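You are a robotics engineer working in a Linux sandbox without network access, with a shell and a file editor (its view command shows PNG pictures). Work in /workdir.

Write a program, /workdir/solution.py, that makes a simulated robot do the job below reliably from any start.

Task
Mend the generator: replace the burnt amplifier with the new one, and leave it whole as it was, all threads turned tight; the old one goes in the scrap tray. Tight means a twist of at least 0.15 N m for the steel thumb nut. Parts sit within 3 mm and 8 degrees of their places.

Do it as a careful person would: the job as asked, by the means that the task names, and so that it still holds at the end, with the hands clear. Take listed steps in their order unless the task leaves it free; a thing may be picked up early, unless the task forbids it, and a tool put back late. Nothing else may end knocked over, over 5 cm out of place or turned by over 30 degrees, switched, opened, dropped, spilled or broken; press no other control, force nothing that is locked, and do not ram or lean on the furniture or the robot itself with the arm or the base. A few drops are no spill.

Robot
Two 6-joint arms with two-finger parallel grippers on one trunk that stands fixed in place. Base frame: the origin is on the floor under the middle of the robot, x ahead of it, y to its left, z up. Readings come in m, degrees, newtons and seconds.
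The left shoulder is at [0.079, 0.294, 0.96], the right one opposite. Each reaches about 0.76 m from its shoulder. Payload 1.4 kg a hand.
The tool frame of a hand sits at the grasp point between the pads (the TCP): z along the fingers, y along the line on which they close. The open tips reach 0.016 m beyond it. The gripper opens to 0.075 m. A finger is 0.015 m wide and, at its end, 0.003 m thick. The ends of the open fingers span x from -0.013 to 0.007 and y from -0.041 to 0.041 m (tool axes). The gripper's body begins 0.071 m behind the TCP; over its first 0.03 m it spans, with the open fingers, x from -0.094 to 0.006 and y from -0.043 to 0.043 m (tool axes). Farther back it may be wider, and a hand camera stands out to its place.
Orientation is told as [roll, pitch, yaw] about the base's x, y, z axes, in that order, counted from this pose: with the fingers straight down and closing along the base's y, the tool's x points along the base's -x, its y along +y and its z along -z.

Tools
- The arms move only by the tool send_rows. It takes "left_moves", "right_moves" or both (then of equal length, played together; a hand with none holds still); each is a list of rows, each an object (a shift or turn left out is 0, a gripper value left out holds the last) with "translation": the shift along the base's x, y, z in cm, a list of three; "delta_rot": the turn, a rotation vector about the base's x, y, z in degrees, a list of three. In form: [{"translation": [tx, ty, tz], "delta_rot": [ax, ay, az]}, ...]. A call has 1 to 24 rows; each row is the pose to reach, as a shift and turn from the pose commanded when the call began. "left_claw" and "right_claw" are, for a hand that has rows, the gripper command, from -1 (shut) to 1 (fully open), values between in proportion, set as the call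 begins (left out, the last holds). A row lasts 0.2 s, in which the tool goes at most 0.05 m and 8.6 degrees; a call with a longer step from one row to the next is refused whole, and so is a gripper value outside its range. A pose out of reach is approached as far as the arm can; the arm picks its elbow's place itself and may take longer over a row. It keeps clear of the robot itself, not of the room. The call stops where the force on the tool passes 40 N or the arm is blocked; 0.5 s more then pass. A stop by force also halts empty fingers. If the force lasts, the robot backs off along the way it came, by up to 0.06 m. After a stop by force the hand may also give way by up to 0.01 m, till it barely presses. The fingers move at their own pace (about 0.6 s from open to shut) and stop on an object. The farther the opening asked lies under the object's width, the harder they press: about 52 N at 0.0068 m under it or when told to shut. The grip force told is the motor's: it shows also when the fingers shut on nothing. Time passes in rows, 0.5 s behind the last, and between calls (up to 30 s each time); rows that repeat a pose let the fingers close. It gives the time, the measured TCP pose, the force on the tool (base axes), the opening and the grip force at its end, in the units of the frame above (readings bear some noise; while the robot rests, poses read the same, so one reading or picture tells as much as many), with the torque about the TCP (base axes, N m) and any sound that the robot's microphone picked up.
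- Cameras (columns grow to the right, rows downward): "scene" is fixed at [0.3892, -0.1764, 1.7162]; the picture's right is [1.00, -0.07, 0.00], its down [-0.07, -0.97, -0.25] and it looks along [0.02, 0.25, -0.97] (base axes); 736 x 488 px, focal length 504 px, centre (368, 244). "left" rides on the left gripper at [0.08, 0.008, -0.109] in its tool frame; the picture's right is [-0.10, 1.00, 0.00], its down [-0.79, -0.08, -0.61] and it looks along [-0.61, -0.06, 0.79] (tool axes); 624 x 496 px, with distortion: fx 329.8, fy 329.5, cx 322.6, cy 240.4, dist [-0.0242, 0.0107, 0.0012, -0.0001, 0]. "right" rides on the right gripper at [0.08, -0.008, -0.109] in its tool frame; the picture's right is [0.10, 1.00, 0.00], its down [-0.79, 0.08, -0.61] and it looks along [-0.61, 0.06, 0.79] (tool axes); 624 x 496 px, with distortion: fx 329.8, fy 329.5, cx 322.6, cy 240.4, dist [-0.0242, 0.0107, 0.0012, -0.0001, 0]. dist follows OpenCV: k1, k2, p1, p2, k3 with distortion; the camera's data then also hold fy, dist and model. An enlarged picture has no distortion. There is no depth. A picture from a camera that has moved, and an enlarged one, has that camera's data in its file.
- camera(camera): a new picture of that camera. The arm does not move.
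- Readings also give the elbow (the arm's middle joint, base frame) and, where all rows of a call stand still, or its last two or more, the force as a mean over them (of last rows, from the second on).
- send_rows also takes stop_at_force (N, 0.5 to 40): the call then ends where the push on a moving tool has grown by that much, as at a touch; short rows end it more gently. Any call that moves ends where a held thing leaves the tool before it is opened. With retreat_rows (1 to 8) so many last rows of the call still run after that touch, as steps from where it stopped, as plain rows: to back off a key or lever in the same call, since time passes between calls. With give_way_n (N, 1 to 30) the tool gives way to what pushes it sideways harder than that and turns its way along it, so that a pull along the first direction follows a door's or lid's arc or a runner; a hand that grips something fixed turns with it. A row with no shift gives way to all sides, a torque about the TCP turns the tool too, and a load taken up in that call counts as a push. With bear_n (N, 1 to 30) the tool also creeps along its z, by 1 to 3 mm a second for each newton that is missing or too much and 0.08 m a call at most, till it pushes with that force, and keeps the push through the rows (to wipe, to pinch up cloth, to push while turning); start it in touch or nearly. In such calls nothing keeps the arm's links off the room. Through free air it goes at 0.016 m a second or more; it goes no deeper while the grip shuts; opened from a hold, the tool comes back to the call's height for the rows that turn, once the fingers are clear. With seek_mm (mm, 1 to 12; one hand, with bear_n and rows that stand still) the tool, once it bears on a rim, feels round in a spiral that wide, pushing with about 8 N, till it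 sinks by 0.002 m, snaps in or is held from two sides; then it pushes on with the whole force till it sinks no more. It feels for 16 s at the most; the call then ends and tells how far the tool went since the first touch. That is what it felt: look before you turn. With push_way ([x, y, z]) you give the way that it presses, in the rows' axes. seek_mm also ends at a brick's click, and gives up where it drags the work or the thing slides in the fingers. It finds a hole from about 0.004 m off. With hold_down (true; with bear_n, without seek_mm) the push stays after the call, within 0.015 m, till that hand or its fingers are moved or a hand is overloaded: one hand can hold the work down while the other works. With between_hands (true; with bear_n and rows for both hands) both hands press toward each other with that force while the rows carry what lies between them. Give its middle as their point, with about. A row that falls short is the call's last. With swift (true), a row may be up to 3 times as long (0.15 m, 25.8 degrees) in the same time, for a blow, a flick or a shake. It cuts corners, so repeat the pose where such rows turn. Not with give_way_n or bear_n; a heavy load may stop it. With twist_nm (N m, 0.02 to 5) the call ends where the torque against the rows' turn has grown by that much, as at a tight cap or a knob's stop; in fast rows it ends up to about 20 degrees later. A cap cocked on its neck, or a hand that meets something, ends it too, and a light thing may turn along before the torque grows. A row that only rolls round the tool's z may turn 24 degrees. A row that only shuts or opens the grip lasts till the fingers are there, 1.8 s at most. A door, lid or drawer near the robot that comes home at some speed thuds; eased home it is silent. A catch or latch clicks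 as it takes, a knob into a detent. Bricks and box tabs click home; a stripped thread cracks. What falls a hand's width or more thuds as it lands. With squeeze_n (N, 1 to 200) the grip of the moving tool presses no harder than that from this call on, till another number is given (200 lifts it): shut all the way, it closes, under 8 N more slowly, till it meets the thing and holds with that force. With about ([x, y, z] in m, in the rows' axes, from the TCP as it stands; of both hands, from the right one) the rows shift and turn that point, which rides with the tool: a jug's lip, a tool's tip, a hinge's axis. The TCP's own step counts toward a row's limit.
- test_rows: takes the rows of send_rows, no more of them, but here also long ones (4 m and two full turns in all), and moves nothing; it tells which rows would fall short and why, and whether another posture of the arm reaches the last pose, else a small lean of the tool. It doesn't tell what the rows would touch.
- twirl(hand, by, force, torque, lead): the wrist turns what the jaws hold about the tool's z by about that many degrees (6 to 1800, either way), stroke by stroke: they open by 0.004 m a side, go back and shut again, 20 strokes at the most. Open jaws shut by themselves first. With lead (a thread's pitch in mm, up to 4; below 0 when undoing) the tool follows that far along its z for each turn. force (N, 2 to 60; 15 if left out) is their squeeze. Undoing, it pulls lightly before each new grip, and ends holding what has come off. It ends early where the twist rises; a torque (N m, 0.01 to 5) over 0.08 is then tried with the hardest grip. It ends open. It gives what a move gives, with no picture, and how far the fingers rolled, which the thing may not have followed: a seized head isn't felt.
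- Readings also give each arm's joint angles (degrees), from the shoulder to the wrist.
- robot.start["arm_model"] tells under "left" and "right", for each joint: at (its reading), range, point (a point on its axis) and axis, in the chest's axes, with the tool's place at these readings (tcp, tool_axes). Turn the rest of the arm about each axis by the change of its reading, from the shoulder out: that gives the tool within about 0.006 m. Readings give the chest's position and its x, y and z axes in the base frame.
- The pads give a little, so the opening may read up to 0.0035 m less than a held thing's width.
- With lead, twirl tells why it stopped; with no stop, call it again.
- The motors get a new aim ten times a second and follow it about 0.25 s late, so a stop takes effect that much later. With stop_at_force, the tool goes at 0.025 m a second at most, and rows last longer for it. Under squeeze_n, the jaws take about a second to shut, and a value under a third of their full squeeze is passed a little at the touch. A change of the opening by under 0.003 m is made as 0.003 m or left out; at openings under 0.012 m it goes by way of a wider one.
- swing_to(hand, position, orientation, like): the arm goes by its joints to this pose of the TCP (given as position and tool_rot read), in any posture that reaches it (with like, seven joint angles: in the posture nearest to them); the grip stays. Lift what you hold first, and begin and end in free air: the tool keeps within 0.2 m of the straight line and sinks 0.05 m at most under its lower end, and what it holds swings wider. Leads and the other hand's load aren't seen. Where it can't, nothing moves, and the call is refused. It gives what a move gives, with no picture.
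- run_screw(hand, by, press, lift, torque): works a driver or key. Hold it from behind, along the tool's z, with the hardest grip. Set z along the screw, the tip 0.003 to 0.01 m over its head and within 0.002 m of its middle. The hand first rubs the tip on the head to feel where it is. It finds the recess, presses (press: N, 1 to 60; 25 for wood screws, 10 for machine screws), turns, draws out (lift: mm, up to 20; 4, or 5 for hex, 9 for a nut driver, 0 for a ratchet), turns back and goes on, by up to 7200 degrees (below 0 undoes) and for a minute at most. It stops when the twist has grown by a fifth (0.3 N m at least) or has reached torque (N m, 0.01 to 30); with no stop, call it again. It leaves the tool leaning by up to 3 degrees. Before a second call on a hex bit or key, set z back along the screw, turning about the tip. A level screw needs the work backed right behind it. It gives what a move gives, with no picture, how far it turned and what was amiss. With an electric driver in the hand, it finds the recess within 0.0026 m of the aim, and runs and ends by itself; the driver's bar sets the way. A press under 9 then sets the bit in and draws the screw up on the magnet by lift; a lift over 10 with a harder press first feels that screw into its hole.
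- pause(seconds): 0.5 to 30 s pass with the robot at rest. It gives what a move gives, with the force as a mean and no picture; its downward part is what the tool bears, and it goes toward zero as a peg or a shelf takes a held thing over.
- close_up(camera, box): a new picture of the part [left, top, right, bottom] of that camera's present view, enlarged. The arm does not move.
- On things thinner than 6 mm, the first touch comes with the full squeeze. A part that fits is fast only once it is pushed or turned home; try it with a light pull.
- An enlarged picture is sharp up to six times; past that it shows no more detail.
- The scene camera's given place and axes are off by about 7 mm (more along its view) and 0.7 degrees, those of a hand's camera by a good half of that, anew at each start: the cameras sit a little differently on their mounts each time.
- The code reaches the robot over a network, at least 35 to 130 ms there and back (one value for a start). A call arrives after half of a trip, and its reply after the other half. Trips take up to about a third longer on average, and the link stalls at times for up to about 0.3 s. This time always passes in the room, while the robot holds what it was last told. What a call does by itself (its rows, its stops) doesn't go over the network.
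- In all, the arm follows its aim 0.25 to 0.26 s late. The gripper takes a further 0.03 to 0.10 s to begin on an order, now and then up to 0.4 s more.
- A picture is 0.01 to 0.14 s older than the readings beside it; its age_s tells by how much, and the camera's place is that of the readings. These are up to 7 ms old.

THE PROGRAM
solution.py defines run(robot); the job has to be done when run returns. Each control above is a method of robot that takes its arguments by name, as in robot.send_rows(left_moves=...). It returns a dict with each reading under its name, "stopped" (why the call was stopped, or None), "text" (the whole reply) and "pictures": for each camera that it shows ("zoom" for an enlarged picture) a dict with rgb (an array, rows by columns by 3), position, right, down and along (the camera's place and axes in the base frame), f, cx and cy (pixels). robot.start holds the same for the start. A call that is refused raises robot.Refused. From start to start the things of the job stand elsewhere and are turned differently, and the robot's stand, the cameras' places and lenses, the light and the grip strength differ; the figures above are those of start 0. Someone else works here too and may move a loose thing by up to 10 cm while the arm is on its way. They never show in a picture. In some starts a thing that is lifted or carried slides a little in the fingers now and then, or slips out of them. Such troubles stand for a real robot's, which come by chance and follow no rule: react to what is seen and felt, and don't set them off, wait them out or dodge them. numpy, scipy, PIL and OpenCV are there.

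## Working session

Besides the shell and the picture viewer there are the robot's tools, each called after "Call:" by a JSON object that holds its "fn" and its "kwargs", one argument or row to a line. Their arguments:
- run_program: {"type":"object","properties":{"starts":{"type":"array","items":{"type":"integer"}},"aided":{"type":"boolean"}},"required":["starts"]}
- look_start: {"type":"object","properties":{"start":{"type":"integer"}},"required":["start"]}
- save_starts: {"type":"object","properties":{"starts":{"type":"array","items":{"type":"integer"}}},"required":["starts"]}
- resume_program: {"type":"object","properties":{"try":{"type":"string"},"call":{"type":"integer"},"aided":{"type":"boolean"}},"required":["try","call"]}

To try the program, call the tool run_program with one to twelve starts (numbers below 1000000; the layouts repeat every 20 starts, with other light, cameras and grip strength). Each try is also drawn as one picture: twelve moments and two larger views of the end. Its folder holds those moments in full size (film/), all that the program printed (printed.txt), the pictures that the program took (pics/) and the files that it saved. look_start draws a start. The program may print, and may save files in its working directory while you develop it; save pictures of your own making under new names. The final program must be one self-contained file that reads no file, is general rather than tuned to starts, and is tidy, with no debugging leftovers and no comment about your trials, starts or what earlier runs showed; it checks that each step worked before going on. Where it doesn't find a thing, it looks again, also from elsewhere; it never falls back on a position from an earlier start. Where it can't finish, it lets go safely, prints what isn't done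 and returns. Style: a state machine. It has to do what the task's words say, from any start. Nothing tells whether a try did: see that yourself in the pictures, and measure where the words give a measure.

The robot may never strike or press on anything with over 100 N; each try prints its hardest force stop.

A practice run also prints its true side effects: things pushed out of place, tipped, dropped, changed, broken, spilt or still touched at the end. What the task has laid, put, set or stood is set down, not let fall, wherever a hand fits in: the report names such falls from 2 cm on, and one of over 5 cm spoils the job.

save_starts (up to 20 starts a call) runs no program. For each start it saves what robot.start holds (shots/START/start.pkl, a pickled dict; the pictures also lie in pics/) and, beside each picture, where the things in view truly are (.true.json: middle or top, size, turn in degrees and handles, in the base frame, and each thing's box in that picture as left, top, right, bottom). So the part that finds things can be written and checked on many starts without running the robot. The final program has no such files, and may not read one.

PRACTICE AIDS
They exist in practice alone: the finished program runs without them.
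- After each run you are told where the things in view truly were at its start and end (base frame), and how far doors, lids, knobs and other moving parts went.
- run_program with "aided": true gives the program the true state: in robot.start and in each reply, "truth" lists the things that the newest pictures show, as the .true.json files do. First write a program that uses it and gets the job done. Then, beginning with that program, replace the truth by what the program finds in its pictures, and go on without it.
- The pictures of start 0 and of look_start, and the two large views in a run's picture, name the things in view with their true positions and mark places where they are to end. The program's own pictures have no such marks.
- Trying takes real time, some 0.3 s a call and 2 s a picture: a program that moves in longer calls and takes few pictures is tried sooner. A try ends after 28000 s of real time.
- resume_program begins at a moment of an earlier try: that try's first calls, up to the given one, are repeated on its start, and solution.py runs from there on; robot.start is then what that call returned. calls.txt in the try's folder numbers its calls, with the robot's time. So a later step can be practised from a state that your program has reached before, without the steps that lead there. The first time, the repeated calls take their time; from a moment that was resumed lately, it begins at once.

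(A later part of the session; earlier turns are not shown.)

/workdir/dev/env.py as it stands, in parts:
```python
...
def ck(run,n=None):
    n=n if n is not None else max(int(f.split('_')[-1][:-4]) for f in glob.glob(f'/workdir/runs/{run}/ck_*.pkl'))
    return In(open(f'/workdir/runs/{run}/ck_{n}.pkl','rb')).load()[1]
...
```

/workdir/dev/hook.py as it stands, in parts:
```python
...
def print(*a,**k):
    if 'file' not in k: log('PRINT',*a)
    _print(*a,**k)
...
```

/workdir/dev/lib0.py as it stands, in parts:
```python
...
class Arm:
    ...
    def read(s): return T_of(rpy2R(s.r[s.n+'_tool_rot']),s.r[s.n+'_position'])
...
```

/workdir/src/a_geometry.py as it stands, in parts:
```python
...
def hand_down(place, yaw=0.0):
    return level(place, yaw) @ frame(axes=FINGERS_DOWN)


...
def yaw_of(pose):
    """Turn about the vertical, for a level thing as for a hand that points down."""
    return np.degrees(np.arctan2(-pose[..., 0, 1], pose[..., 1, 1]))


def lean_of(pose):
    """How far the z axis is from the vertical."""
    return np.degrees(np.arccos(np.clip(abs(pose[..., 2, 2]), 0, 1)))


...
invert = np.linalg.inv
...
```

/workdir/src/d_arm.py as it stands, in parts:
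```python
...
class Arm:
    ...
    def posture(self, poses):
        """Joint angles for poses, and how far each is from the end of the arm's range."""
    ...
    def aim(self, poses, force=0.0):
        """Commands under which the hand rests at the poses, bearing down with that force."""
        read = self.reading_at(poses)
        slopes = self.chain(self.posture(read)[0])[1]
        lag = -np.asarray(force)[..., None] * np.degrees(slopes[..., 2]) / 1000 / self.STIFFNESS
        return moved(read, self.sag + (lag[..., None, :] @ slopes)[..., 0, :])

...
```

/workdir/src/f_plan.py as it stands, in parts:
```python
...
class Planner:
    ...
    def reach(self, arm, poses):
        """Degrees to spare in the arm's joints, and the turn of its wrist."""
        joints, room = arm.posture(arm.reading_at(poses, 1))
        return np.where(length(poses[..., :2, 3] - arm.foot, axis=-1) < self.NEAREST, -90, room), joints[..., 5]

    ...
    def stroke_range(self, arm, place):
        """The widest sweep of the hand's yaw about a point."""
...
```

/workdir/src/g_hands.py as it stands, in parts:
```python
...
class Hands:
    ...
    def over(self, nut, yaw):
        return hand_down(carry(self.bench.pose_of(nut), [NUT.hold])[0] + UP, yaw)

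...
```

```bash
cd /workdir; sed -n '/FIT_KNOBS/,$p' runs/026_start37/log.txt | cut -c1-175 | sed 's/Mz[-0-9.]* //; s/  */ /g'; echo; sed -n '/FIT_KNOBS/,/fit_part volume/p' runs/026_start28/log.txt | tail -14 | cut -c1-175| sed 's/Mz[-0-9.]* //; s/  */ /g'
```

```text
#406 891s ===== FIT_KNOBS
#406 891s fit_part pitch knob
#406 891s insert pitch knob
#406 891s take pitch knob .
#406 891s taking: left yaw30 lean0
#406 891s inspect L pitch knob
#409 894s measure: pitch knob True m=1.00 s=1.00 G[-118.5 123.8 -2.5 -0.2 -0.1 -30.2] d[ 2.1 0.8 -2.5]
#409 894s taking: left yaw45 lean0
#411 899s measure: pitch knob True m=1.00 s=1.00 G[-118.5 123.2 -2.8 -0.1 -0.1 -30.2] d[-0.4 -0.5 -0.4]
#413 903s measure: pitch knob True m=1.00 s=1.00 G[-118.8 123.2 -2.8 -0.1 -0.1 -30.2] d[-0.2 0.2 0. ]
#414 904s shut_on: hand[-118. 123.5 16.4] y15 l0 F[ 0.5 -0.5 0.3] op20.6
#415 909s send: hand[-29.9 -25.7 79.4] y45 l0 F[ 0.9 -1.4 -0.3] op20.6 part[-0.7 1.7 20.2] tilt[ 0.3 -0.2] y0.5
#416 909s sight l surprise [-0.7 -0.9 0.4 0.5 0. 0. ] hand[-29.9 -27. 79.7] y45 l1 F[ 0.9 -1.4 -0.3] op20.6 part[-0.8 0.5 20.6] tilt[ 0.7 -0.6] y0.5
#417 909s regard: True m=1.00 s=0.92 grip[ 0.9 -0.2 19. ] tilt[-0.1 0.5] moved[ 0.1 -0.2 0.2 -0.5 0.1 0. ]
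#418 912s send: hand[-28.2 -26.9 73. ] y45 l1 F[0.2 2. 0.6] op20.6 part[ 1.2 0.5 14. ] tilt[ 0.3 -0.1] y0.1
#419 912s sight l surprise [ 0.5 0.5 -0.1 -0.1 -0. 0.1] hand[-28.1 -26.5 72.8] y45 l1 F[0.2 2. 0.6] op20.6 part[ 1.3 0.9 13.8] tilt[ 0.2 -0.1] y0.1
#420 915s send: hand[-27.6 -25.6 72.4] y45 l1 F[-0.5 1.1 0.1] op20.6 part[ 1.9 1.8 13.4] tilt[-0. -0.3] y0.3
#421 915s sight l surprise [ 0. -0.1 0.1 -0. -0. 0. ] hand[-27.2 -25.9 72.4] y45 l1 F[-0.5 1.1 0.1] op20.6 part[ 2.2 1.5 13.5] tilt[-0.1 -0.3] y0.2
#422 918s send: hand[-28. -27.1 72.8] y45 l0 F[-1.3 0.4 0.1] op20.6 part[ 1.5 0.2 13.8] tilt[0.1 0.1] y0.1
#423 918s sight l surprise [-0.2 -0.5 -0.3 0. 0. -0.1] hand[-27.7 -27.7 72.7] y45 l1 F[-1.3 0.4 0.1] op20.6 part[ 1.7 -0.4 13.7] tilt[ 0.1 -0. ] y0.0
#424 920s send: hand[-29.2 -27.4 65.9] y45 l1 F[-2.2 0.8 1.1] op20.6 part[-0.1 -0.1 7. ] tilt[1.1 0.2] y0.1
#425 923s send: hand[-29. -27.1 59.2] y45 l1 F[ 0.2 -1.2 1.7] op20.6 part[0.4 0.2 0.3] tilt[ 0.1 -0.1] y0.2
#426 926s send: hand[-29.1 -26.8 58.3] y45 l1 F[-0.2 -0.4 12.4] op20.6 part[ 0.3 0.6 -0.6] tilt[ 0. -0.] y0.1
#427 929s send: hand[-29. -27.5 59.5] y45 l0 F[-0.3 1. -0.2] op20.6 part[ 0.4 -0.3 0.5] tilt[-0. 0.2] y0.0
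#431 932s offset_of: pitch knob [ 0.1 -0.1 0.3 0.1 0. -0. ] m=1.00 s=1.00 true [([-30, -28, 49], 6, 0), ([26, -100, 8], 1, 0)]
#431 932s ===== fit_part volume knob
#431 932s fit_part volume knob
#431 932s insert volume knob
#431 932s take volume knob .
#431 932s taking: left yaw-15 lean0
#431 932s inspect L volume knob
#434 935s measure: volume knob True m=1.00 s=1.00 G[ 26.7 -102. -1.1 0. -0. 0.2] d[ 0.1 0. -1.1]
#434 935s taking: left yaw-15 lean0
#436 940s measure: volume knob True m=1.00 s=1.00 G[ 26.8 -100.7 -1. -0. -0.1 0.2] d[1. 0.9 0.1]
#438 944s measure: volume knob True m=1.00 s=1.00 G[ 26.4 -101.1 -0.7 -0. -0.1 0.2] d[-0.5 -0. 0.3]
#439 945s shut_on: hand[ 27.2 -100.4 18.4] y-15 l0 F[0.4 0.2 0. ] op20.5
#440 949s send: hand[ 31.2 -28.5 80.2] y-15 l0 F[ 2.6 -3. -1.2] op20.5 part[ 0.5 -0.3 21.2] tilt[-0. 0.] y-0.1
#441 949s sight l surprise [ 0.3 1.3 0.5 -0.8 0.5 0.1] hand[ 30.1 -27.6 80.5] y-15 l1 F[ 2.6 -3. -1.2] op20.5 part[-0.5 0.3 21.5] tilt[-0.3 1. ] y-0.0
#442 949s regard: True m=1.00 s=0.92 grip[ 0.6 -0.2 19.3] tilt[-0. 0.1] moved[-0.1 -0.2 -0.3 -0. 0.1 -0. ]
#443 952s send: hand[ 32. -27.9 72.6] y-15 l0 F[-0.8 0.4 -0.7] op20.5 part[ 1.5 0.1 13.3] tilt[-0.2 0. ] y0.3
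#444 952s sight l surprise [ 0.8 0.3 0.1 -0.1 0. 0.1] hand[ 32.1 -27.5 72.9] y-15 l0 F[-0.8 0.4 -0.7] op20.5 part[ 1.6 0.5 13.6] tilt[-0.3 0.1] y0.4
#445 954s send: hand[ 30.5 -27.8 63.9] y-15 l1 F[-1.2 1.4 0.9] op20.5 part[-0.5 0.1 4.6] tilt[1.2 0.2] y0.3
#446 958s send: hand[ 31. -28.3 60.3] y-15 l0 F[-0.6 0.9 2.9] op20.5 part[ 0.5 -0.3 1. ] tilt[-0.1 0. ] y0.1
#447 961s send: hand[ 31.2 -28.9 58.9] y-15 l0 F[-0.4 0.8 14.8] op20.5 part[ 0.7 -1. -0.4] tilt[-0.1 0.3] y-0.2
#448 964s send: hand[ 31.1 -27.8 60.6] y-15 l0 F[-0.5 0.1 0.6] op20.5 part[0.6 0.2 1.2] tilt[-0.2 0.1] y-0.3
#452 966s offset_of: volume knob [-0.1 -0.1 1.4 -0.2 -0.1 -0. ] m=1.00 s=1.00 true [([-30, -28, 49], 6, 0), ([30, -28, 49], 0, 0)]
#452 966s ===== PUT_BACK
#453 971s ===== END

#465 958s regard: True m=1.00 s=1.00 grip[ 0.2 -0. 19.2] tilt[0.1 0.8] moved[ 0.6 0.1 0.3 -0.7 -0.2 -0. ]
#466 961s send: hand[-27.2 -26.2 74.9] y60 l1 F[1.3 0.1 0.6] op20.5 part[ 2.6 1.8 15.8] tilt[-0.2 -0.4] y0.0
#467 961s sight l surprise [-0.1 -1. 0.3 0. -0.1 -0.1] hand[-26.7 -27.4 75.1] y60 l1 F[1.3 0.1 0.6] op20.5 part[ 3. 0.7 15.9] tilt[-0.3 -0.5] y-0.1
#468 964s send: hand[-29.4 -28.8 72. ] y60 l1 F[-2.9 1. 0. ] op20.5 part[ 0.2 -0.9 12.8] tilt[ 0.3 -0. ] y-0.1
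#469 964s sight l surprise [ 0.3 0.5 -0.3 -0. -0.1 -0. ] hand[-29.8 -28.6 72. ] y60 l1 F[-2.9 1. 0. ] op20.5 part[-0.2 -0.7 12.8] tilt[ 0.1 -0.1] y-0.1
#470 966s send: hand[-28.9 -27.2 73. ] y60 l1 F[0.2 0.1 0.1] op20.5 part[ 0.7 0.7 13.8] tilt[ 0.1 -0.1] y-0.1
#471 966s sight l surprise [-0.1 -0.6 0.2 0.1 0.1 -0.1] hand[-28.9 -28.1 72.9] y60 l1 F[0.2 0.1 0.1] op20.5 part[ 0.8 -0.2 13.8] tilt[ 0.1 -0.1] y-0.1
#472 968s send: hand[-29.8 -28.4 64. ] y60 l2 F[1.1 0.4 1.9] op20.5 part[-0.5 -0.7 4.8] tilt[1. 0.5] y-0.1
#473 971s send: hand[-29.9 -27.8 60.4] y60 l1 F[-1.9 0.1 4. ] op20.5 part[-0.2 0.1 1.3] tilt[ 0.2 -0. ] y0.1
#474 975s !! heard: snap
#474 975s send: hand[-29.6 -27.5 58.7] y60 l1 F[-1.9 -0.3 12.9] op20.5 part[ 0. 0.5 -0.4] tilt[ 0.2 -0.2] y0.1
#475 978s send: hand[-29.4 -28.6 59.6] y60 l1 F[-0.7 -0.2 -0.2] op20.5 part[ 0.3 -0.7 0.5] tilt[0.1 0. ] y0.2
#479 980s offset_of: pitch knob [-0.1 -0.3 -0. 0.3 -0.2 -0. ] m=1.00 s=1.00 true [([-30, -28, 48], 1, 0), ([83, -86, 8], 31, 0)]
#479 980s ===== fit_part volume knob
```

```bash
cd /workdir; f(){ cut -c1-185 | sed 's/  */ /g; s/; the commanded.*//'; }; sed -n '/fit_part right nut/,$p' runs/026_start20/log.txt | f | tail -n +12
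```

```text
#413 883s send: hand[57.8 27.6 79.5] y90 l0 F[-1.3 1. -0.8] Mz0.00 op23.5 part[-0.3 0. 20.7] tilt[ 0.4 -0.2] y89.6
#414 883s sight l surprise [-1.9 0.6 -1.2 -0.1 0.1 -0.1] hand[56.3 26.9 78.4] y89 l0 F[-1.3 1. -0.8] Mz0.00 op23.5 part[-1.8 -0.7 19.6] tilt[0.4 0. ] y89.5
#415 883s regard: True m=0.87 s=0.74 grip[ 0.1 -0.2 19.7] tilt[0. 0.5] moved[-0.2 -0.4 0.1 -0.4 -0.4 0. ]
#416 886s send: hand[59. 28.5 74.4] y90 l1 F[-1.8 0.7 -0.4] Mz-0.01 op23.5 part[ 0.8 0.4 15.8] tilt[ 0.5 -0.1] y89.7
#417 886s sight l surprise [ 0.2 1.1 0.1 -0.1 0.1 0.1] hand[58.9 29.2 74.7] y90 l1 F[-1.8 0.7 -0.4] Mz-0.01 op23.5 part[ 0.7 1.1 16. ] tilt[ 0.5 -0. ] y89.7
#418 889s send: hand[57.3 29.6 72.5] y90 l1 F[-3.9 1.2 -1.9] Mz-0.01 op23.5 part[-1. 1.4 13.9] tilt[0.6 0.1] y90.0
#419 889s sight l surprise [ 0.1 -0.7 -0.1 0. -0.1 -0. ] hand[58. 29.1 72.7] y90 l1 F[-3.9 1.2 -1.9] Mz-0.01 op23.5 part[-0.2 1. 14.1] tilt[0.6 0.1] y89.9
#420 892s send: hand[57.6 29. 72.4] y90 l1 F[ 3.7 -1.6 -0.4] Mz0.02 op23.5 part[-0.5 0.9 13.7] tilt[ 0.3 -0. ] y89.9
#421 892s sight l surprise [-0.3 0. -0.4 0. 0.1 -0. ] hand[57.6 28.5 72.2] y90 l1 F[ 3.7 -1.6 -0.4] Mz0.02 op23.5 part[-0.5 0.4 13.5] tilt[ 0.4 -0. ] y89.8
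#422 894s send: hand[57.1 29.1 62.2] y90 l1 F[-2.8 2.1 0.3] Mz0.07 op23.5 part[-1.2 0.9 3.5] tilt[0.9 0.1] y89.8
#423 896s send: hand[57.3 28.1 62.1] y90 l1 F[ 3.4 -2. 2.5] Mz-0.08 op23.5 part[-0.9 0.1 3.4] tilt[ 0.3 -0.2] y90.0
#424 899s send: hand[57.5 27.8 62. ] y90 l1 F[-0.9 -0.3 2. ] Mz-0.04 op23.5 part[-0.6 -0.2 3.3] tilt[ 0.3 -0.3] y89.8
#425 902s send: hand[57.8 27.2 62.4] y90 l1 F[-1.5 1.9 0.1] Mz-0.03 op23.5 part[-0.3 -0.9 3.7] tilt[ 0.2 -0.3] y89.6
#429 904s offset_of: right nut [-0.2 0.2 -0.9 -0. -0. 0. ] m=0.92 s=1.00 true [([-58, 28, 46], 29, 0), ([58, 28, 51], 55, 0)]
#429 904s ===== screw_down right nut
#429 904s screw_down right nut
#435 917s shut_on: hand[58.1 27.5 64.4] y132 l0 F[ 1.9 -0.9 1.4] Mz-0.02 op23.7 part[-0.1 -0.4 4.7] tilt[-0.1 0.2] y132.3
#441 933s !! stopped in row 12 (left hand): the force on the tool passed its limit at 40 N (the readings are from after the stop)
#441 933s PRINT Trouble in 'turn the nuts on tight': the left arm stopped: stopped in row 12 (left hand): the force on the tool passed its limit at 40 N (the readings are from after t
#441 933s ===== TIGHTEN_NUTS
#441 933s screw_down right nut
#448 950s shut_on: hand[58. 27.8 60.8] y132 l0 F[ 0.1 0.2 -0.6] Mz0.04 op23.8 part[-0.1 -0.2 3.8] tilt[0.3 0. ] y132.1
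#463 990s !! stopped in row 13 (left hand): the force on the tool passed its limit at 40 N (the readings are from after the stop)
#463 990s PRINT Trouble in 'turn the nuts on tight': the left arm stopped: stopped in row 13 (left hand): the force on the tool passed its limit at 40 N (the readings are from after t
#463 990s ===== TIGHTEN_NUTS
#463 990s screw_down right nut
#470 1005s shut_on: hand[58.6 27.4 62. ] y132 l0 F[-1. 0.8 -0.6] Mz0.00 op23.7 part[ 0.3 -0.5 1.9] tilt[0.2 0.2] y132.1
#480 1032s stroke: -232 False rise0.6 hand[57.2 30.6 59.8] y-99 l1 F[0.5 0.4 1.3] Mz0.07 op23.8
#486 1047s !! stopped in row 7 (left hand): the torque grew by the amount asked
#486 1047s stroke: -232 True rise0.3 hand[55.4 28.5 61.8] y23 l1 F[ 2.3 -0.9 1.5] Mz-0.06 op23.8
#488 1051s sight l surprise [-0.9 -2.3 -0.2 0.2 -0.4 -0.5] 
#492 1061s !! stopped in row 8 (left hand): the torque grew by the amount asked
#492 1061s stroke: -90 True rise0.0 hand[58.6 26.9 59.8] y44 l0 F[-1.3 0.9 0.4] Mz-0.02 op23.5
#493 1062s !! stopped in row 3 (left hand): the torque grew by the amount asked
#493 1062s stroke: -12 True rise0.0 hand[58.6 27.9 59.7] y44 l0 F[-0.7 0.7 -0.1] Mz0.00 op23.5
#496 1065s sight l surprise [-2.3 0.3 9.5 -0.2 -1.4 0. ] 
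#497 1065s offset_of: right nut None m=0.13 s=1.00 true [([-58, 28, 46], 29, 0), ([58, 28, 46], 19, 0)]
#497 1065s PRINT Trouble in 'turn the nuts on tight': the right nut is not at home.
#498 1066s ===== END
```

View /workdir/runs/026_start20/film.png

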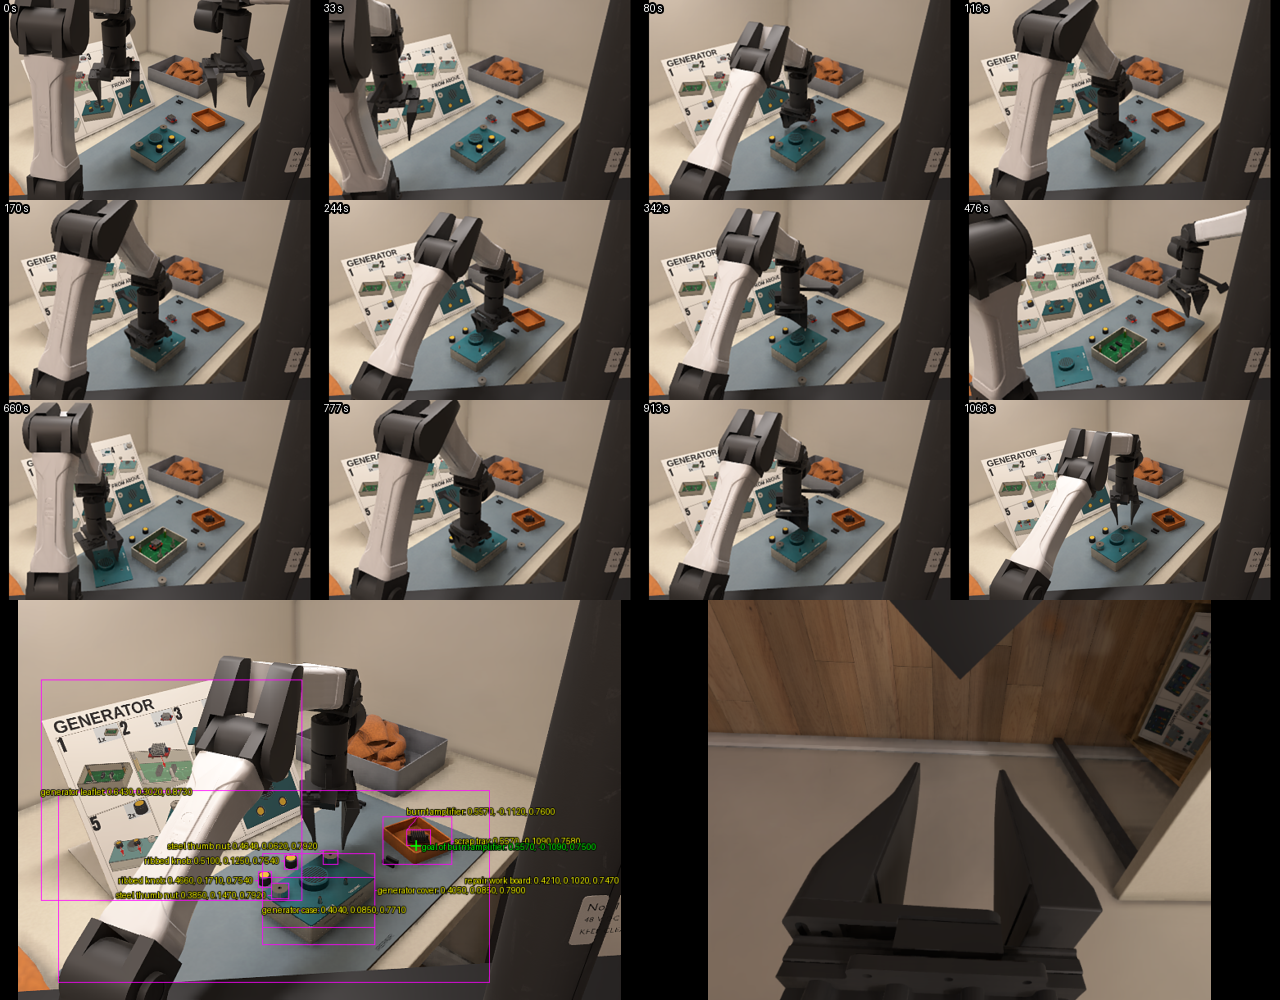

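```bash
cd /workdir; tail -4 runs/026_start20/calls.txt; sed -n 436,442p runs/026_start20/calls.txt; cat > /tmp/q.py <<'E'
exec(open('/workdir/dev/env.py').read())
for run,n in (('026_start20',429),('026_start20',441),('026_start20',463),('026_start20',498)):
    j=ck(run,n); b=j.bench
    L=b.arms[0]; T=invert(b.generator.pose)@L.pose
    print(run,n,T[:3,3],yaw_of(T).round(),lean_of(T).round(1),L.opening,L.force,L.torque*100,L.joints,'sag',L.sag,'read',L.read[:3,3])
    P=j.hands.planner; pl=j.hands.over(b.nuts[1],0)[:3,3]
    lo,hi=P.stroke_range(L,pl); ys=np.linspace(lo,hi,9); po=hand_down(pl,ys)
    print(lo,hi,P.reach(L,po)[0]); q,r=L.posture(L.aim(po)); print(r); print(q[:,2],L.limits.T.tolist()); print(L.offsets)
E
python3 /tmp/q.py
```

```text
495 1064.6 s send_rows
496 1064.7 s camera
497 1065.0 s close_up
498 1065.8 s send_rows
436 919.9 s send_rows
437 925.4 s send_rows
438 925.5 s camera
439 927.1 s send_rows
440 930.1 s send_rows
441 933.4 s send_rows
442 938.8 s send_rows
026_start20 429 [56.9 28.1 84.7] 90.0 1.7 41.4 [ 3.1 -2.  -1.6] [-5. -1.  4.] [24.4 59.4 50.  75.1 88.3 68. ] sag [ 1.5 -2.   2.6 -0.4 -0.5 -0.2] read [463.3  67.   87.1]
-145.45711094691453 84.54288905308549 [ 3.1 23.  17.  10.9  6.9 10.6 16.6 22.6  3. ]
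[ 3.  23.3 17.3 11.2  7.1 10.8 16.8 22.9  3. ]
[73.2 62.6 50.1 37.8 31.1 37.1 49.3 61.8 72.6] [[-148.0, 173.0], [-88.0, 118.0], [2.0, 175.0], [-88.0, 88.0], [2.0, 178.0], [-118.0, 118.0]]
[-0.2  0.8 -0.4 -3.1  2.1 -1.   7.9 -1.9  3.3 -0.  -0.3 -0.9  0.4 -0.1 -0.1  0.  -0.1  0. ]
026_start20 441 [57.4 24.4 57.2] 53.0 0.7 41.6 [-2.8  0.4  0.1] [-4. -2.  3.] [26.5 67.6 40.3 75.6 87.6 33.9] sag [ 0.8 -0.7  1.2 -0.2 -0.2 -0.1] read [461.5  64.7  59.2]
-147.45711094691453 84.54288905308549 [ 1.3 23.2 17.1 10.9  6.1 10.3 16.4 22.5  2.7]
[ 1.2 23.5 17.4 11.3  7.  10.6 16.7 22.8  2.7]
[73.7 63.1 50.6 38.1 31.  36.8 49.1 61.7 72.6] [[-148.0, 173.0], [-88.0, 118.0], [2.0, 175.0], [-88.0, 88.0], [2.0, 178.0], [-118.0, 118.0]]
[-0.2  0.7 -0.4 -3.1  2.  -1.   7.5 -2.   3.2 -0.  -0.3 -0.9  0.4 -0.1 -0.   0.  -0.1  0. ]
026_start20 463 [59.  24.8 56.2] 56.0 0.8 41.8 [-3.8  1.  -0.4] [-4.  4.  4.] [26.3 66.7 42.4 73.9 87.5 36.4] sag [ 0.2 -0.4  3.1 -0.7 -0.3  0.4] read [462.6  63.4  58.2]
-147.45711094691453 84.54288905308549 [ 1.4 23.4 17.4 11.2  6.6 10.7 16.8 22.9  2.5]
[ 1.7 24.1 18.2 12.4  9.3 12.  17.7 23.6  2.3]
[74.4 63.9 51.6 39.7 33.5 38.9 50.6 63.  73.6] [[-148.0, 173.0], [-88.0, 118.0], [2.0, 175.0], [-88.0, 88.0], [2.0, 178.0], [-118.0, 118.0]]
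[-0.2  0.6 -0.4 -3.1  1.9 -1.   7.4 -1.7  3.1  0.  -0.2 -0.8  0.4 -0.1 -0.1  0.  -0.   0. ]
026_start20 498 [63.5 29.7 96.3] 45.0 0.5 41.4 [ 0.8 -0.9 -0.9] [-5. -1.  4.] [26.3 72.6 24.  88.  87.  24.9] sag [ 1.6  0.4  2.3 -0.3 -0.1 -0.1] read [463.3  70.1  89. ]
-147.52659458624277 84.47340541375725 [ 1.  24.2 18.6 13.1 10.4 12.8 18.2 23.9  3. ]
[ 0.8 23.9 18.1 12.5  9.6 12.  17.6 23.4  3.3]
[75.5 65.1 53.  41.5 35.5 40.4 51.7 63.9 74.5] [[-148.0, 173.0], [-88.0, 118.0], [2.0, 175.0], [-88.0, 88.0], [2.0, 178.0], [-118.0, 118.0]]
[-0.   0.3 -0.8 -2.9  2.1 -1.1  5.  -1.9  2.8 -0.1 -0.3 -0.9  0.4 -0.3  0.7 -0.  -0.1  0.1]
```

```bash
cd /workdir && ls && wc -l src/*.py dev/*.py && cat src/a_geometry.py src/b_shapes.py
```

```text
__pycache__
dev
old
pics
runs
shots
solution.py
src
start0
view
   113 src/a_geometry.py
   158 src/b_shapes.py
   145 src/c_vision.py
   233 src/d_arm.py
   261 src/e_bench.py
   169 src/f_plan.py
   266 src/g_hands.py
   142 src/h_job.py
    39 dev/base.py
    40 dev/c1.py
    40 dev/c2.py
    39 dev/c3.py
    46 dev/c4.py
    16 dev/c5.py
    17 dev/e1.py
    23 dev/e10.py
    17 dev/e2.py
    17 dev/e3.py
    12 dev/e4.py
    22 dev/e5.py
    30 dev/e6.py
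    23 dev/e7.py
    41 dev/e8.py
    37 dev/e9.py
    38 dev/env.py
    22 dev/f1.py
    15 dev/f2.py
    42 dev/f3.py
    20 dev/g1.py
    18 dev/g2.py
    18 dev/g3.py
    17 dev/g4.py
   134 dev/hook.py
    14 dev/lay.py
   240 dev/lib0.py
    11 dev/mont.py
     9 dev/sub.py
     7 dev/sv.py
    12 dev/t1.py
    18 dev/t2.py
    15 dev/t3.py
    29 dev/t4.py
     9 dev/t5.py
    25 dev/t_plan.py
     8 dev/v1.py
    77 dev/vis.py
    30 dev/x1.py
    64 dev/x2.py
    39 dev/x3.py
    82 dev/x5.py
     2 dev/y1.py
    41 dev/y2.py
    23 dev/y3.py
    19 dev/y4.py
    14 dev/y5.py
  3058 total
"""Mends the tone generator: opens it, swaps the burnt amplifier for the new one and closes it.

Lengths are in mm, angles in degrees, poses are 4 x 4 matrices. The world frame has the axes of
the robot's base and z = 0 on the work mat. The origin of a thing is the middle of its underside.
"""
from collections import Counter
from dataclasses import dataclass, replace
from enum import Enum
from functools import partial
from itertools import combinations, product
from typing import Callable

import cv2
import numpy as np
from scipy.spatial.transform import Rotation

MAT_LEVEL = 746.0           # nominal height of the bench; the hand cameras measure the true one
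TRAVEL_HEIGHT = 105.0       # of the grasp point: hand and load pass over everything on the mat
TIP = 16.0                  # the fingertips reach this far beyond the grasp point
UP = np.array([0.0, 0.0, 1.0])
FINGERS_DOWN = np.diag([-1.0, 1.0, -1.0])


class Trouble(Exception):
    """A step did not work out and may be tried again."""


# ---------------------------------------------------------------------------------- geometry

def turn(vector):
    """Rotation matrices of rotation vectors."""
    vector = np.asarray(vector, float)
    axes = Rotation.from_rotvec(vector.reshape(-1, 3), degrees=True).as_matrix()
    return axes.reshape(vector.shape[:-1] + (3, 3))


def turn_of(axes):
    """Rotation vectors of rotation matrices."""
    vector = Rotation.from_matrix(axes.reshape(-1, 3, 3)).as_rotvec(degrees=True)
    return vector.reshape(axes.shape[:-1])


def frame(place=(0, 0, 0), axes=np.eye(3)):
    place, axes = np.asarray(place, float), np.asarray(axes, float)
    pose = np.zeros(np.broadcast_shapes(place.shape[:-1], axes.shape[:-2]) + (4, 4))
    pose[..., :3, :3], pose[..., :3, 3], pose[..., 3, 3] = axes, place, 1
    return pose


def square_axes(columns):
    u, _, v = np.linalg.svd(np.column_stack(columns))
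    return u @ v


def level(place, yaw=0.0):
    return frame(place, turn(np.multiply.outer(yaw, UP)))


def hand_down(place, yaw=0.0):
    return level(place, yaw) @ frame(axes=FINGERS_DOWN)


def raised(pose, by):
    return frame(np.multiply.outer(by, UP)) @ pose


def aloft(pose):
    return raised(pose, np.maximum(TRAVEL_HEIGHT - pose[..., 2, 3], 0))


def yaw_of(pose):
    """Turn about the vertical, for a level thing as for a hand that points down."""
    return np.degrees(np.arctan2(-pose[..., 0, 1], pose[..., 1, 1]))


def lean_of(pose):
    """How far the z axis is from the vertical."""
    return np.degrees(np.arccos(np.clip(abs(pose[..., 2, 2]), 0, 1)))


def on_mat(pose):
    return level(pose[:3, 3] * (1, 1, 0), yaw_of(pose))


def nudge(change):
    """The pose made of three shifts and a rotation vector."""
    return frame(change[..., :3], turn(change[..., 3:]))


def gap(to, start):
    """Shift and rotation vector, in world axes, from one pose to another."""
    axes = to[..., :3, :3] @ np.swapaxes(start[..., :3, :3], -1, -2)
    return np.concatenate([to[..., :3, 3] - start[..., :3, 3], turn_of(axes)], -1)


def moved(pose, change):
    return frame(pose[..., :3, 3] + change[..., :3], turn(change[..., 3:]) @ pose[..., :3, :3])


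def carry(pose, points):
    """Points given in the frame of a pose, in the frame that the pose is given in."""
    return np.asarray(points, float) @ np.swapaxes(pose[..., :3, :3], -1, -2) + pose[..., None, :3, 3]


def box_corners(size):
    return np.array([[x / 2, y / 2, z] for z in (0, 1)
                     for x, y in ((-1, -1), (1, -1), (1, 1), (-1, 1))]) * size


invert = np.linalg.inv
length = np.linalg.norm


# ------------------------------------------------------------------------------------ shapes
# An edge is a row of point, outward normal, tangent and the mix of red, green and blue that
# falls when the edge is crossed outwards (zeros: any change of colour).

TEAL, YELLOW, RED, ORANGE = (-1, .6, .4), (.5, .5, -1), (1, -1, 0), (1, 0, -1)
LIGHT, DARK, ANY = (1 / 3,) * 3, (-1 / 3,) * 3, (0, 0, 0)

KNOB_SEATS = [(-30, -28, 40), (30, -28, 40)]
NUT_SEATS = [(-58, 28, 39), (58, 28, 39)]
COVER_SEAT = (0, 0, 36)
AMPLIFIER_SEAT = (0, 16, 12.8)
BOSS = (0, 13)              # the speaker on the cover, by which the cover is held
THREAD_PITCH, THREAD_LENGTH = 0.8, 5.0
TRAY_FLOOR = 4.0


def edge_rows(points, normals, tangents, colour):
    return np.hstack(np.broadcast_arrays(points, normals, tangents, np.array(colour, float)))


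def line(start, end, normal, colour, count):
    run = np.subtract(end, start, dtype=float)
    points = start + np.outer((np.arange(count) + .5) / count, run)
    return edge_rows(points, np.array(normal, float), run / length(run), colour)


def ring(centre, radius, colour, count):
    angle = np.arange(count) * 2 * np.pi / count
    normals = np.column_stack([np.cos(angle), np.sin(angle), 0 * angle])
    return edge_rows(centre + radius * normals, normals, np.cross(UP, normals), colour)


def rectangle(sides, top, colour, spacing, corner=0.0, eye=None, foot=None):
    """Four edges. With an eye, the outline of a box: the walls that face it end at the foot."""
    rows = []
    for normal in np.array([[1, 0, 0], [0, 1, 0], [-1, 0, 0], [0, -1, 0]]):
        out = abs(normal[:2]) @ sides / 2
        half = sum(sides) / 2 - out - corner
        middle = normal * out + UP * (foot if eye is not None and eye @ normal > out else top)
        along = np.cross(UP, normal) * half
        rows.append(line(middle - along, middle + along, normal, colour, int(2 * half / spacing) + 1))
    return np.vstack(rows)


def shifted(rows, place):
    return np.hstack([rows[:, :3] + place, rows[:, 3:]])


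def knob_outline(eye):
    return ring((0, 0, 16.3), 8.1, YELLOW, 24)


def nut_outline(eye):
    return np.vstack([ring((0, 0, 14), 12.25, ANY, 50), ring((0, 0, 14), 2.8, DARK, 12)])


def cover_outline(eye):
    return rectangle((150, 104), 3, TEAL, 4, corner=4, eye=eye, foot=1.2)


def case_outline(eye):
    return np.vstack([rectangle((150, 104), 36, LIGHT, 5, corner=6),
                      rectangle((144, 98), 36, DARK, 5, corner=3)])


def amplifier_outline(eye, board=RED):
    rows = [line((x + .76 * s, -11, 21), (x + .76 * s, 11, 21), (s, 0, 0), LIGHT, 4)
            for x in np.linspace(-11.23, 11.23, 7) for s in (-1, 1)]
    low = np.vstack([rectangle((40, 26), 9.2, board, 2, corner=2)]
                    + [ring((x, 0, 17.2), 3.18, ANY, 16) for x in (-16, 16)])
    sight = (eye - low[:, :3]) / (eye[2] - low[:, 2:3])
    behind_sink = [abs(low[:, :2] + sight[:, :2] * share * (21 - low[:, 2:3])).max(1) < 12.5
                   for share in (.3, .6, 1)]
    return np.vstack(rows + [low[~np.any(behind_sink, 0)]])


def tray_outline(eye):
    return rectangle((96, 86), 24, ORANGE, 4, corner=8, eye=eye, foot=0)


def finger_outline(opening):
    rows = []
    for s in (-1, 1):
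        tip, heel, blade, outer_tip, knuckle, root = np.array([
            [5.57, 0, 16], [-5.45, 0, 16], [-24.38, 0, -7.4], [6.23, 2.54, 16], [7.2, 6.86, -12.5],
            [7.2, 24.04, -53.4]]) * (1, s, 1) + (0, s * opening / 2, 0)
        for a, b, normal, count, margin in (
                (tip, heel, (0, -s, 0), 10, .1), (heel, blade, (0, -s, 0), 16, .06),
                (outer_tip, knuckle, (0, s, 0), 20, .08), (knuckle, root, (0, s, 0), 16, .13),
                (tip, outer_tip, UP, 4, .25)):
            rows.append(line(a + margin * (b - a), b - margin * (b - a), normal, DARK, count))
    return np.vstack(rows)


def hand_solids(opening):
    """Corners of convex pieces that hold the two fingers and the gripper's body (tool frame)."""
    blade = np.array([[6, 0, 16], [6, 3, 16], [-6, 0, 16], [-6, 3, 16], [7, 7, -12], [7, 0, -12],
                      [-25, 0, -7], [-25, 6, -7]])
    root = np.array([[7, 7, -12], [7, 0, -12], [-25, 0, -7], [-25, 6, -7], [7, 25, -53], [7, 0, -70],
                     [7, 25, -70], [-50, 0, -43], [-50, 20, -43]])
    body = np.array([[x, y, z] for x in (-94, 8) for y in (-58, 58) for z in (-60, -95)])
    return [(piece + (0, opening / 2, 0)) * (1, s, 1) for piece in (blade, root) for s in (-1, 1)] + [body]


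def hand_points(opening):
    """Points all over the fingers, the gripper's body and the camera (tool frame)."""
    camera = box_corners((44, 60, 44)) + (80, 0, -131)
    return np.array([a + share * (b - a) for solid in (*hand_solids(opening), camera)
                     for a, b in combinations(solid, 2) for share in (0, 1 / 3, 2 / 3, 1)])


@dataclass
class Kind:
    """How one kind of thing looks, is held and goes into its seat."""
    size: tuple
    period: float           # the turn after which it looks the same; 0 if it is round
    outline: Callable       # eye -> edges, for the exact pose
    patches: np.ndarray     # edges whose two sides are compared in the coarse search
    span: float             # the distance of these two sides from the edge
    reach: float = 3.0      # how far from a guess its edges are looked for
    rough: float = 0.25     # how far its true edges may lie from the outline
    aliases: tuple = ((0, 0, 0),)   # shifts and turns by which a coarse search may be misled
    likeness: float = 0.55      # the share of its edges that must match when it is searched for
    hold: tuple = (0, 0, 0)     # where the grasp point goes
    width: float = 0.0          # between the fingers
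    entry: float = 0.0          # the height over its seat at which it meets its studs or sockets
    play: float = 1.0           # how far aside it may be there and still slide in
    rest: float = 0.0           # the height over its seat down to which it can be pushed
    push: float = 0.0           # N that take it there, and out again

    @property
    def opening(self):
        return self.width + 18


AMPLIFIER_ENDS = np.vstack(
    [line((20 * s, -10, 9), (20 * s, 10, 9), (s, 0, 0), RED, 4) for s in (-1, 1)]
    + [line((14 * s, 13 * t, 9), (19 * s, 13 * t, 9), (0, t, 0), RED, 2) for s in (-1, 1) for t in (-1, 1)]
    + [line((12.5 * s, 6 * t, 9), (12.5 * s, 12 * t, 9), (-s, 0, 0), RED, 1) for s in (-1, 1) for t in (-1, 1)])
COVER_PATCHES = np.vstack([rectangle((150, 104), 3, TEAL, 14, corner=8), ring((*BOSS, 17), 21, np.negative(TEAL), 16)])
CASE_PATCHES = np.vstack([rectangle(sides, 36, DARK, 12) for sides in ((144, 98), (139, 93))])

KNOB = Kind((22, 22, 16.3), 0, knob_outline, ring((0, 0, 16.3), 8.1, YELLOW, 12), 3,
            hold=(0, 0, 19), width=20.5, entry=11, push=14)
NUT = Kind((25, 25, 14), 0, nut_outline, ring((0, 0, 14), 12.3, ANY, 16), 2, rough=0.5,
           hold=(0, 0, 19), width=23.8, entry=12, rest=THREAD_LENGTH, push=3)
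COVER = Kind((150, 104, 17), 360, cover_outline, COVER_PATCHES, 7, reach=6,
             hold=(*BOSS, 22), width=46.8, entry=15, play=1.5, push=3)
NEW_AMPLIFIER = Kind((40, 26, 21), 180, amplifier_outline, AMPLIFIER_ENDS, 3, reach=1.5,
                     aliases=tuple((x, 0, 0) for x in (0, -2, 2, -4, 4)),
                     hold=(0, 0, 26.5), width=23.5, entry=6.4, play=0.7, push=17)
BURNT_AMPLIFIER = replace(NEW_AMPLIFIER, outline=partial(amplifier_outline, board=DARK),
                          patches=rectangle((42, 28), 10, DARK, 6), span=5)
OPEN_CASE = Kind((150, 104, 57), 180, case_outline, CASE_PATCHES, 4, reach=8, hold=(*BOSS, 58), width=46.8)
TRAY = Kind((96, 86, 24), 180, tray_outline, rectangle((96, 86), 12, ORANGE, 12, corner=8), 10,
            reach=8, rough=1, aliases=tuple(product((0, -9, 9), (0, -9, 9), (0, 90))), likeness=0.8)
```

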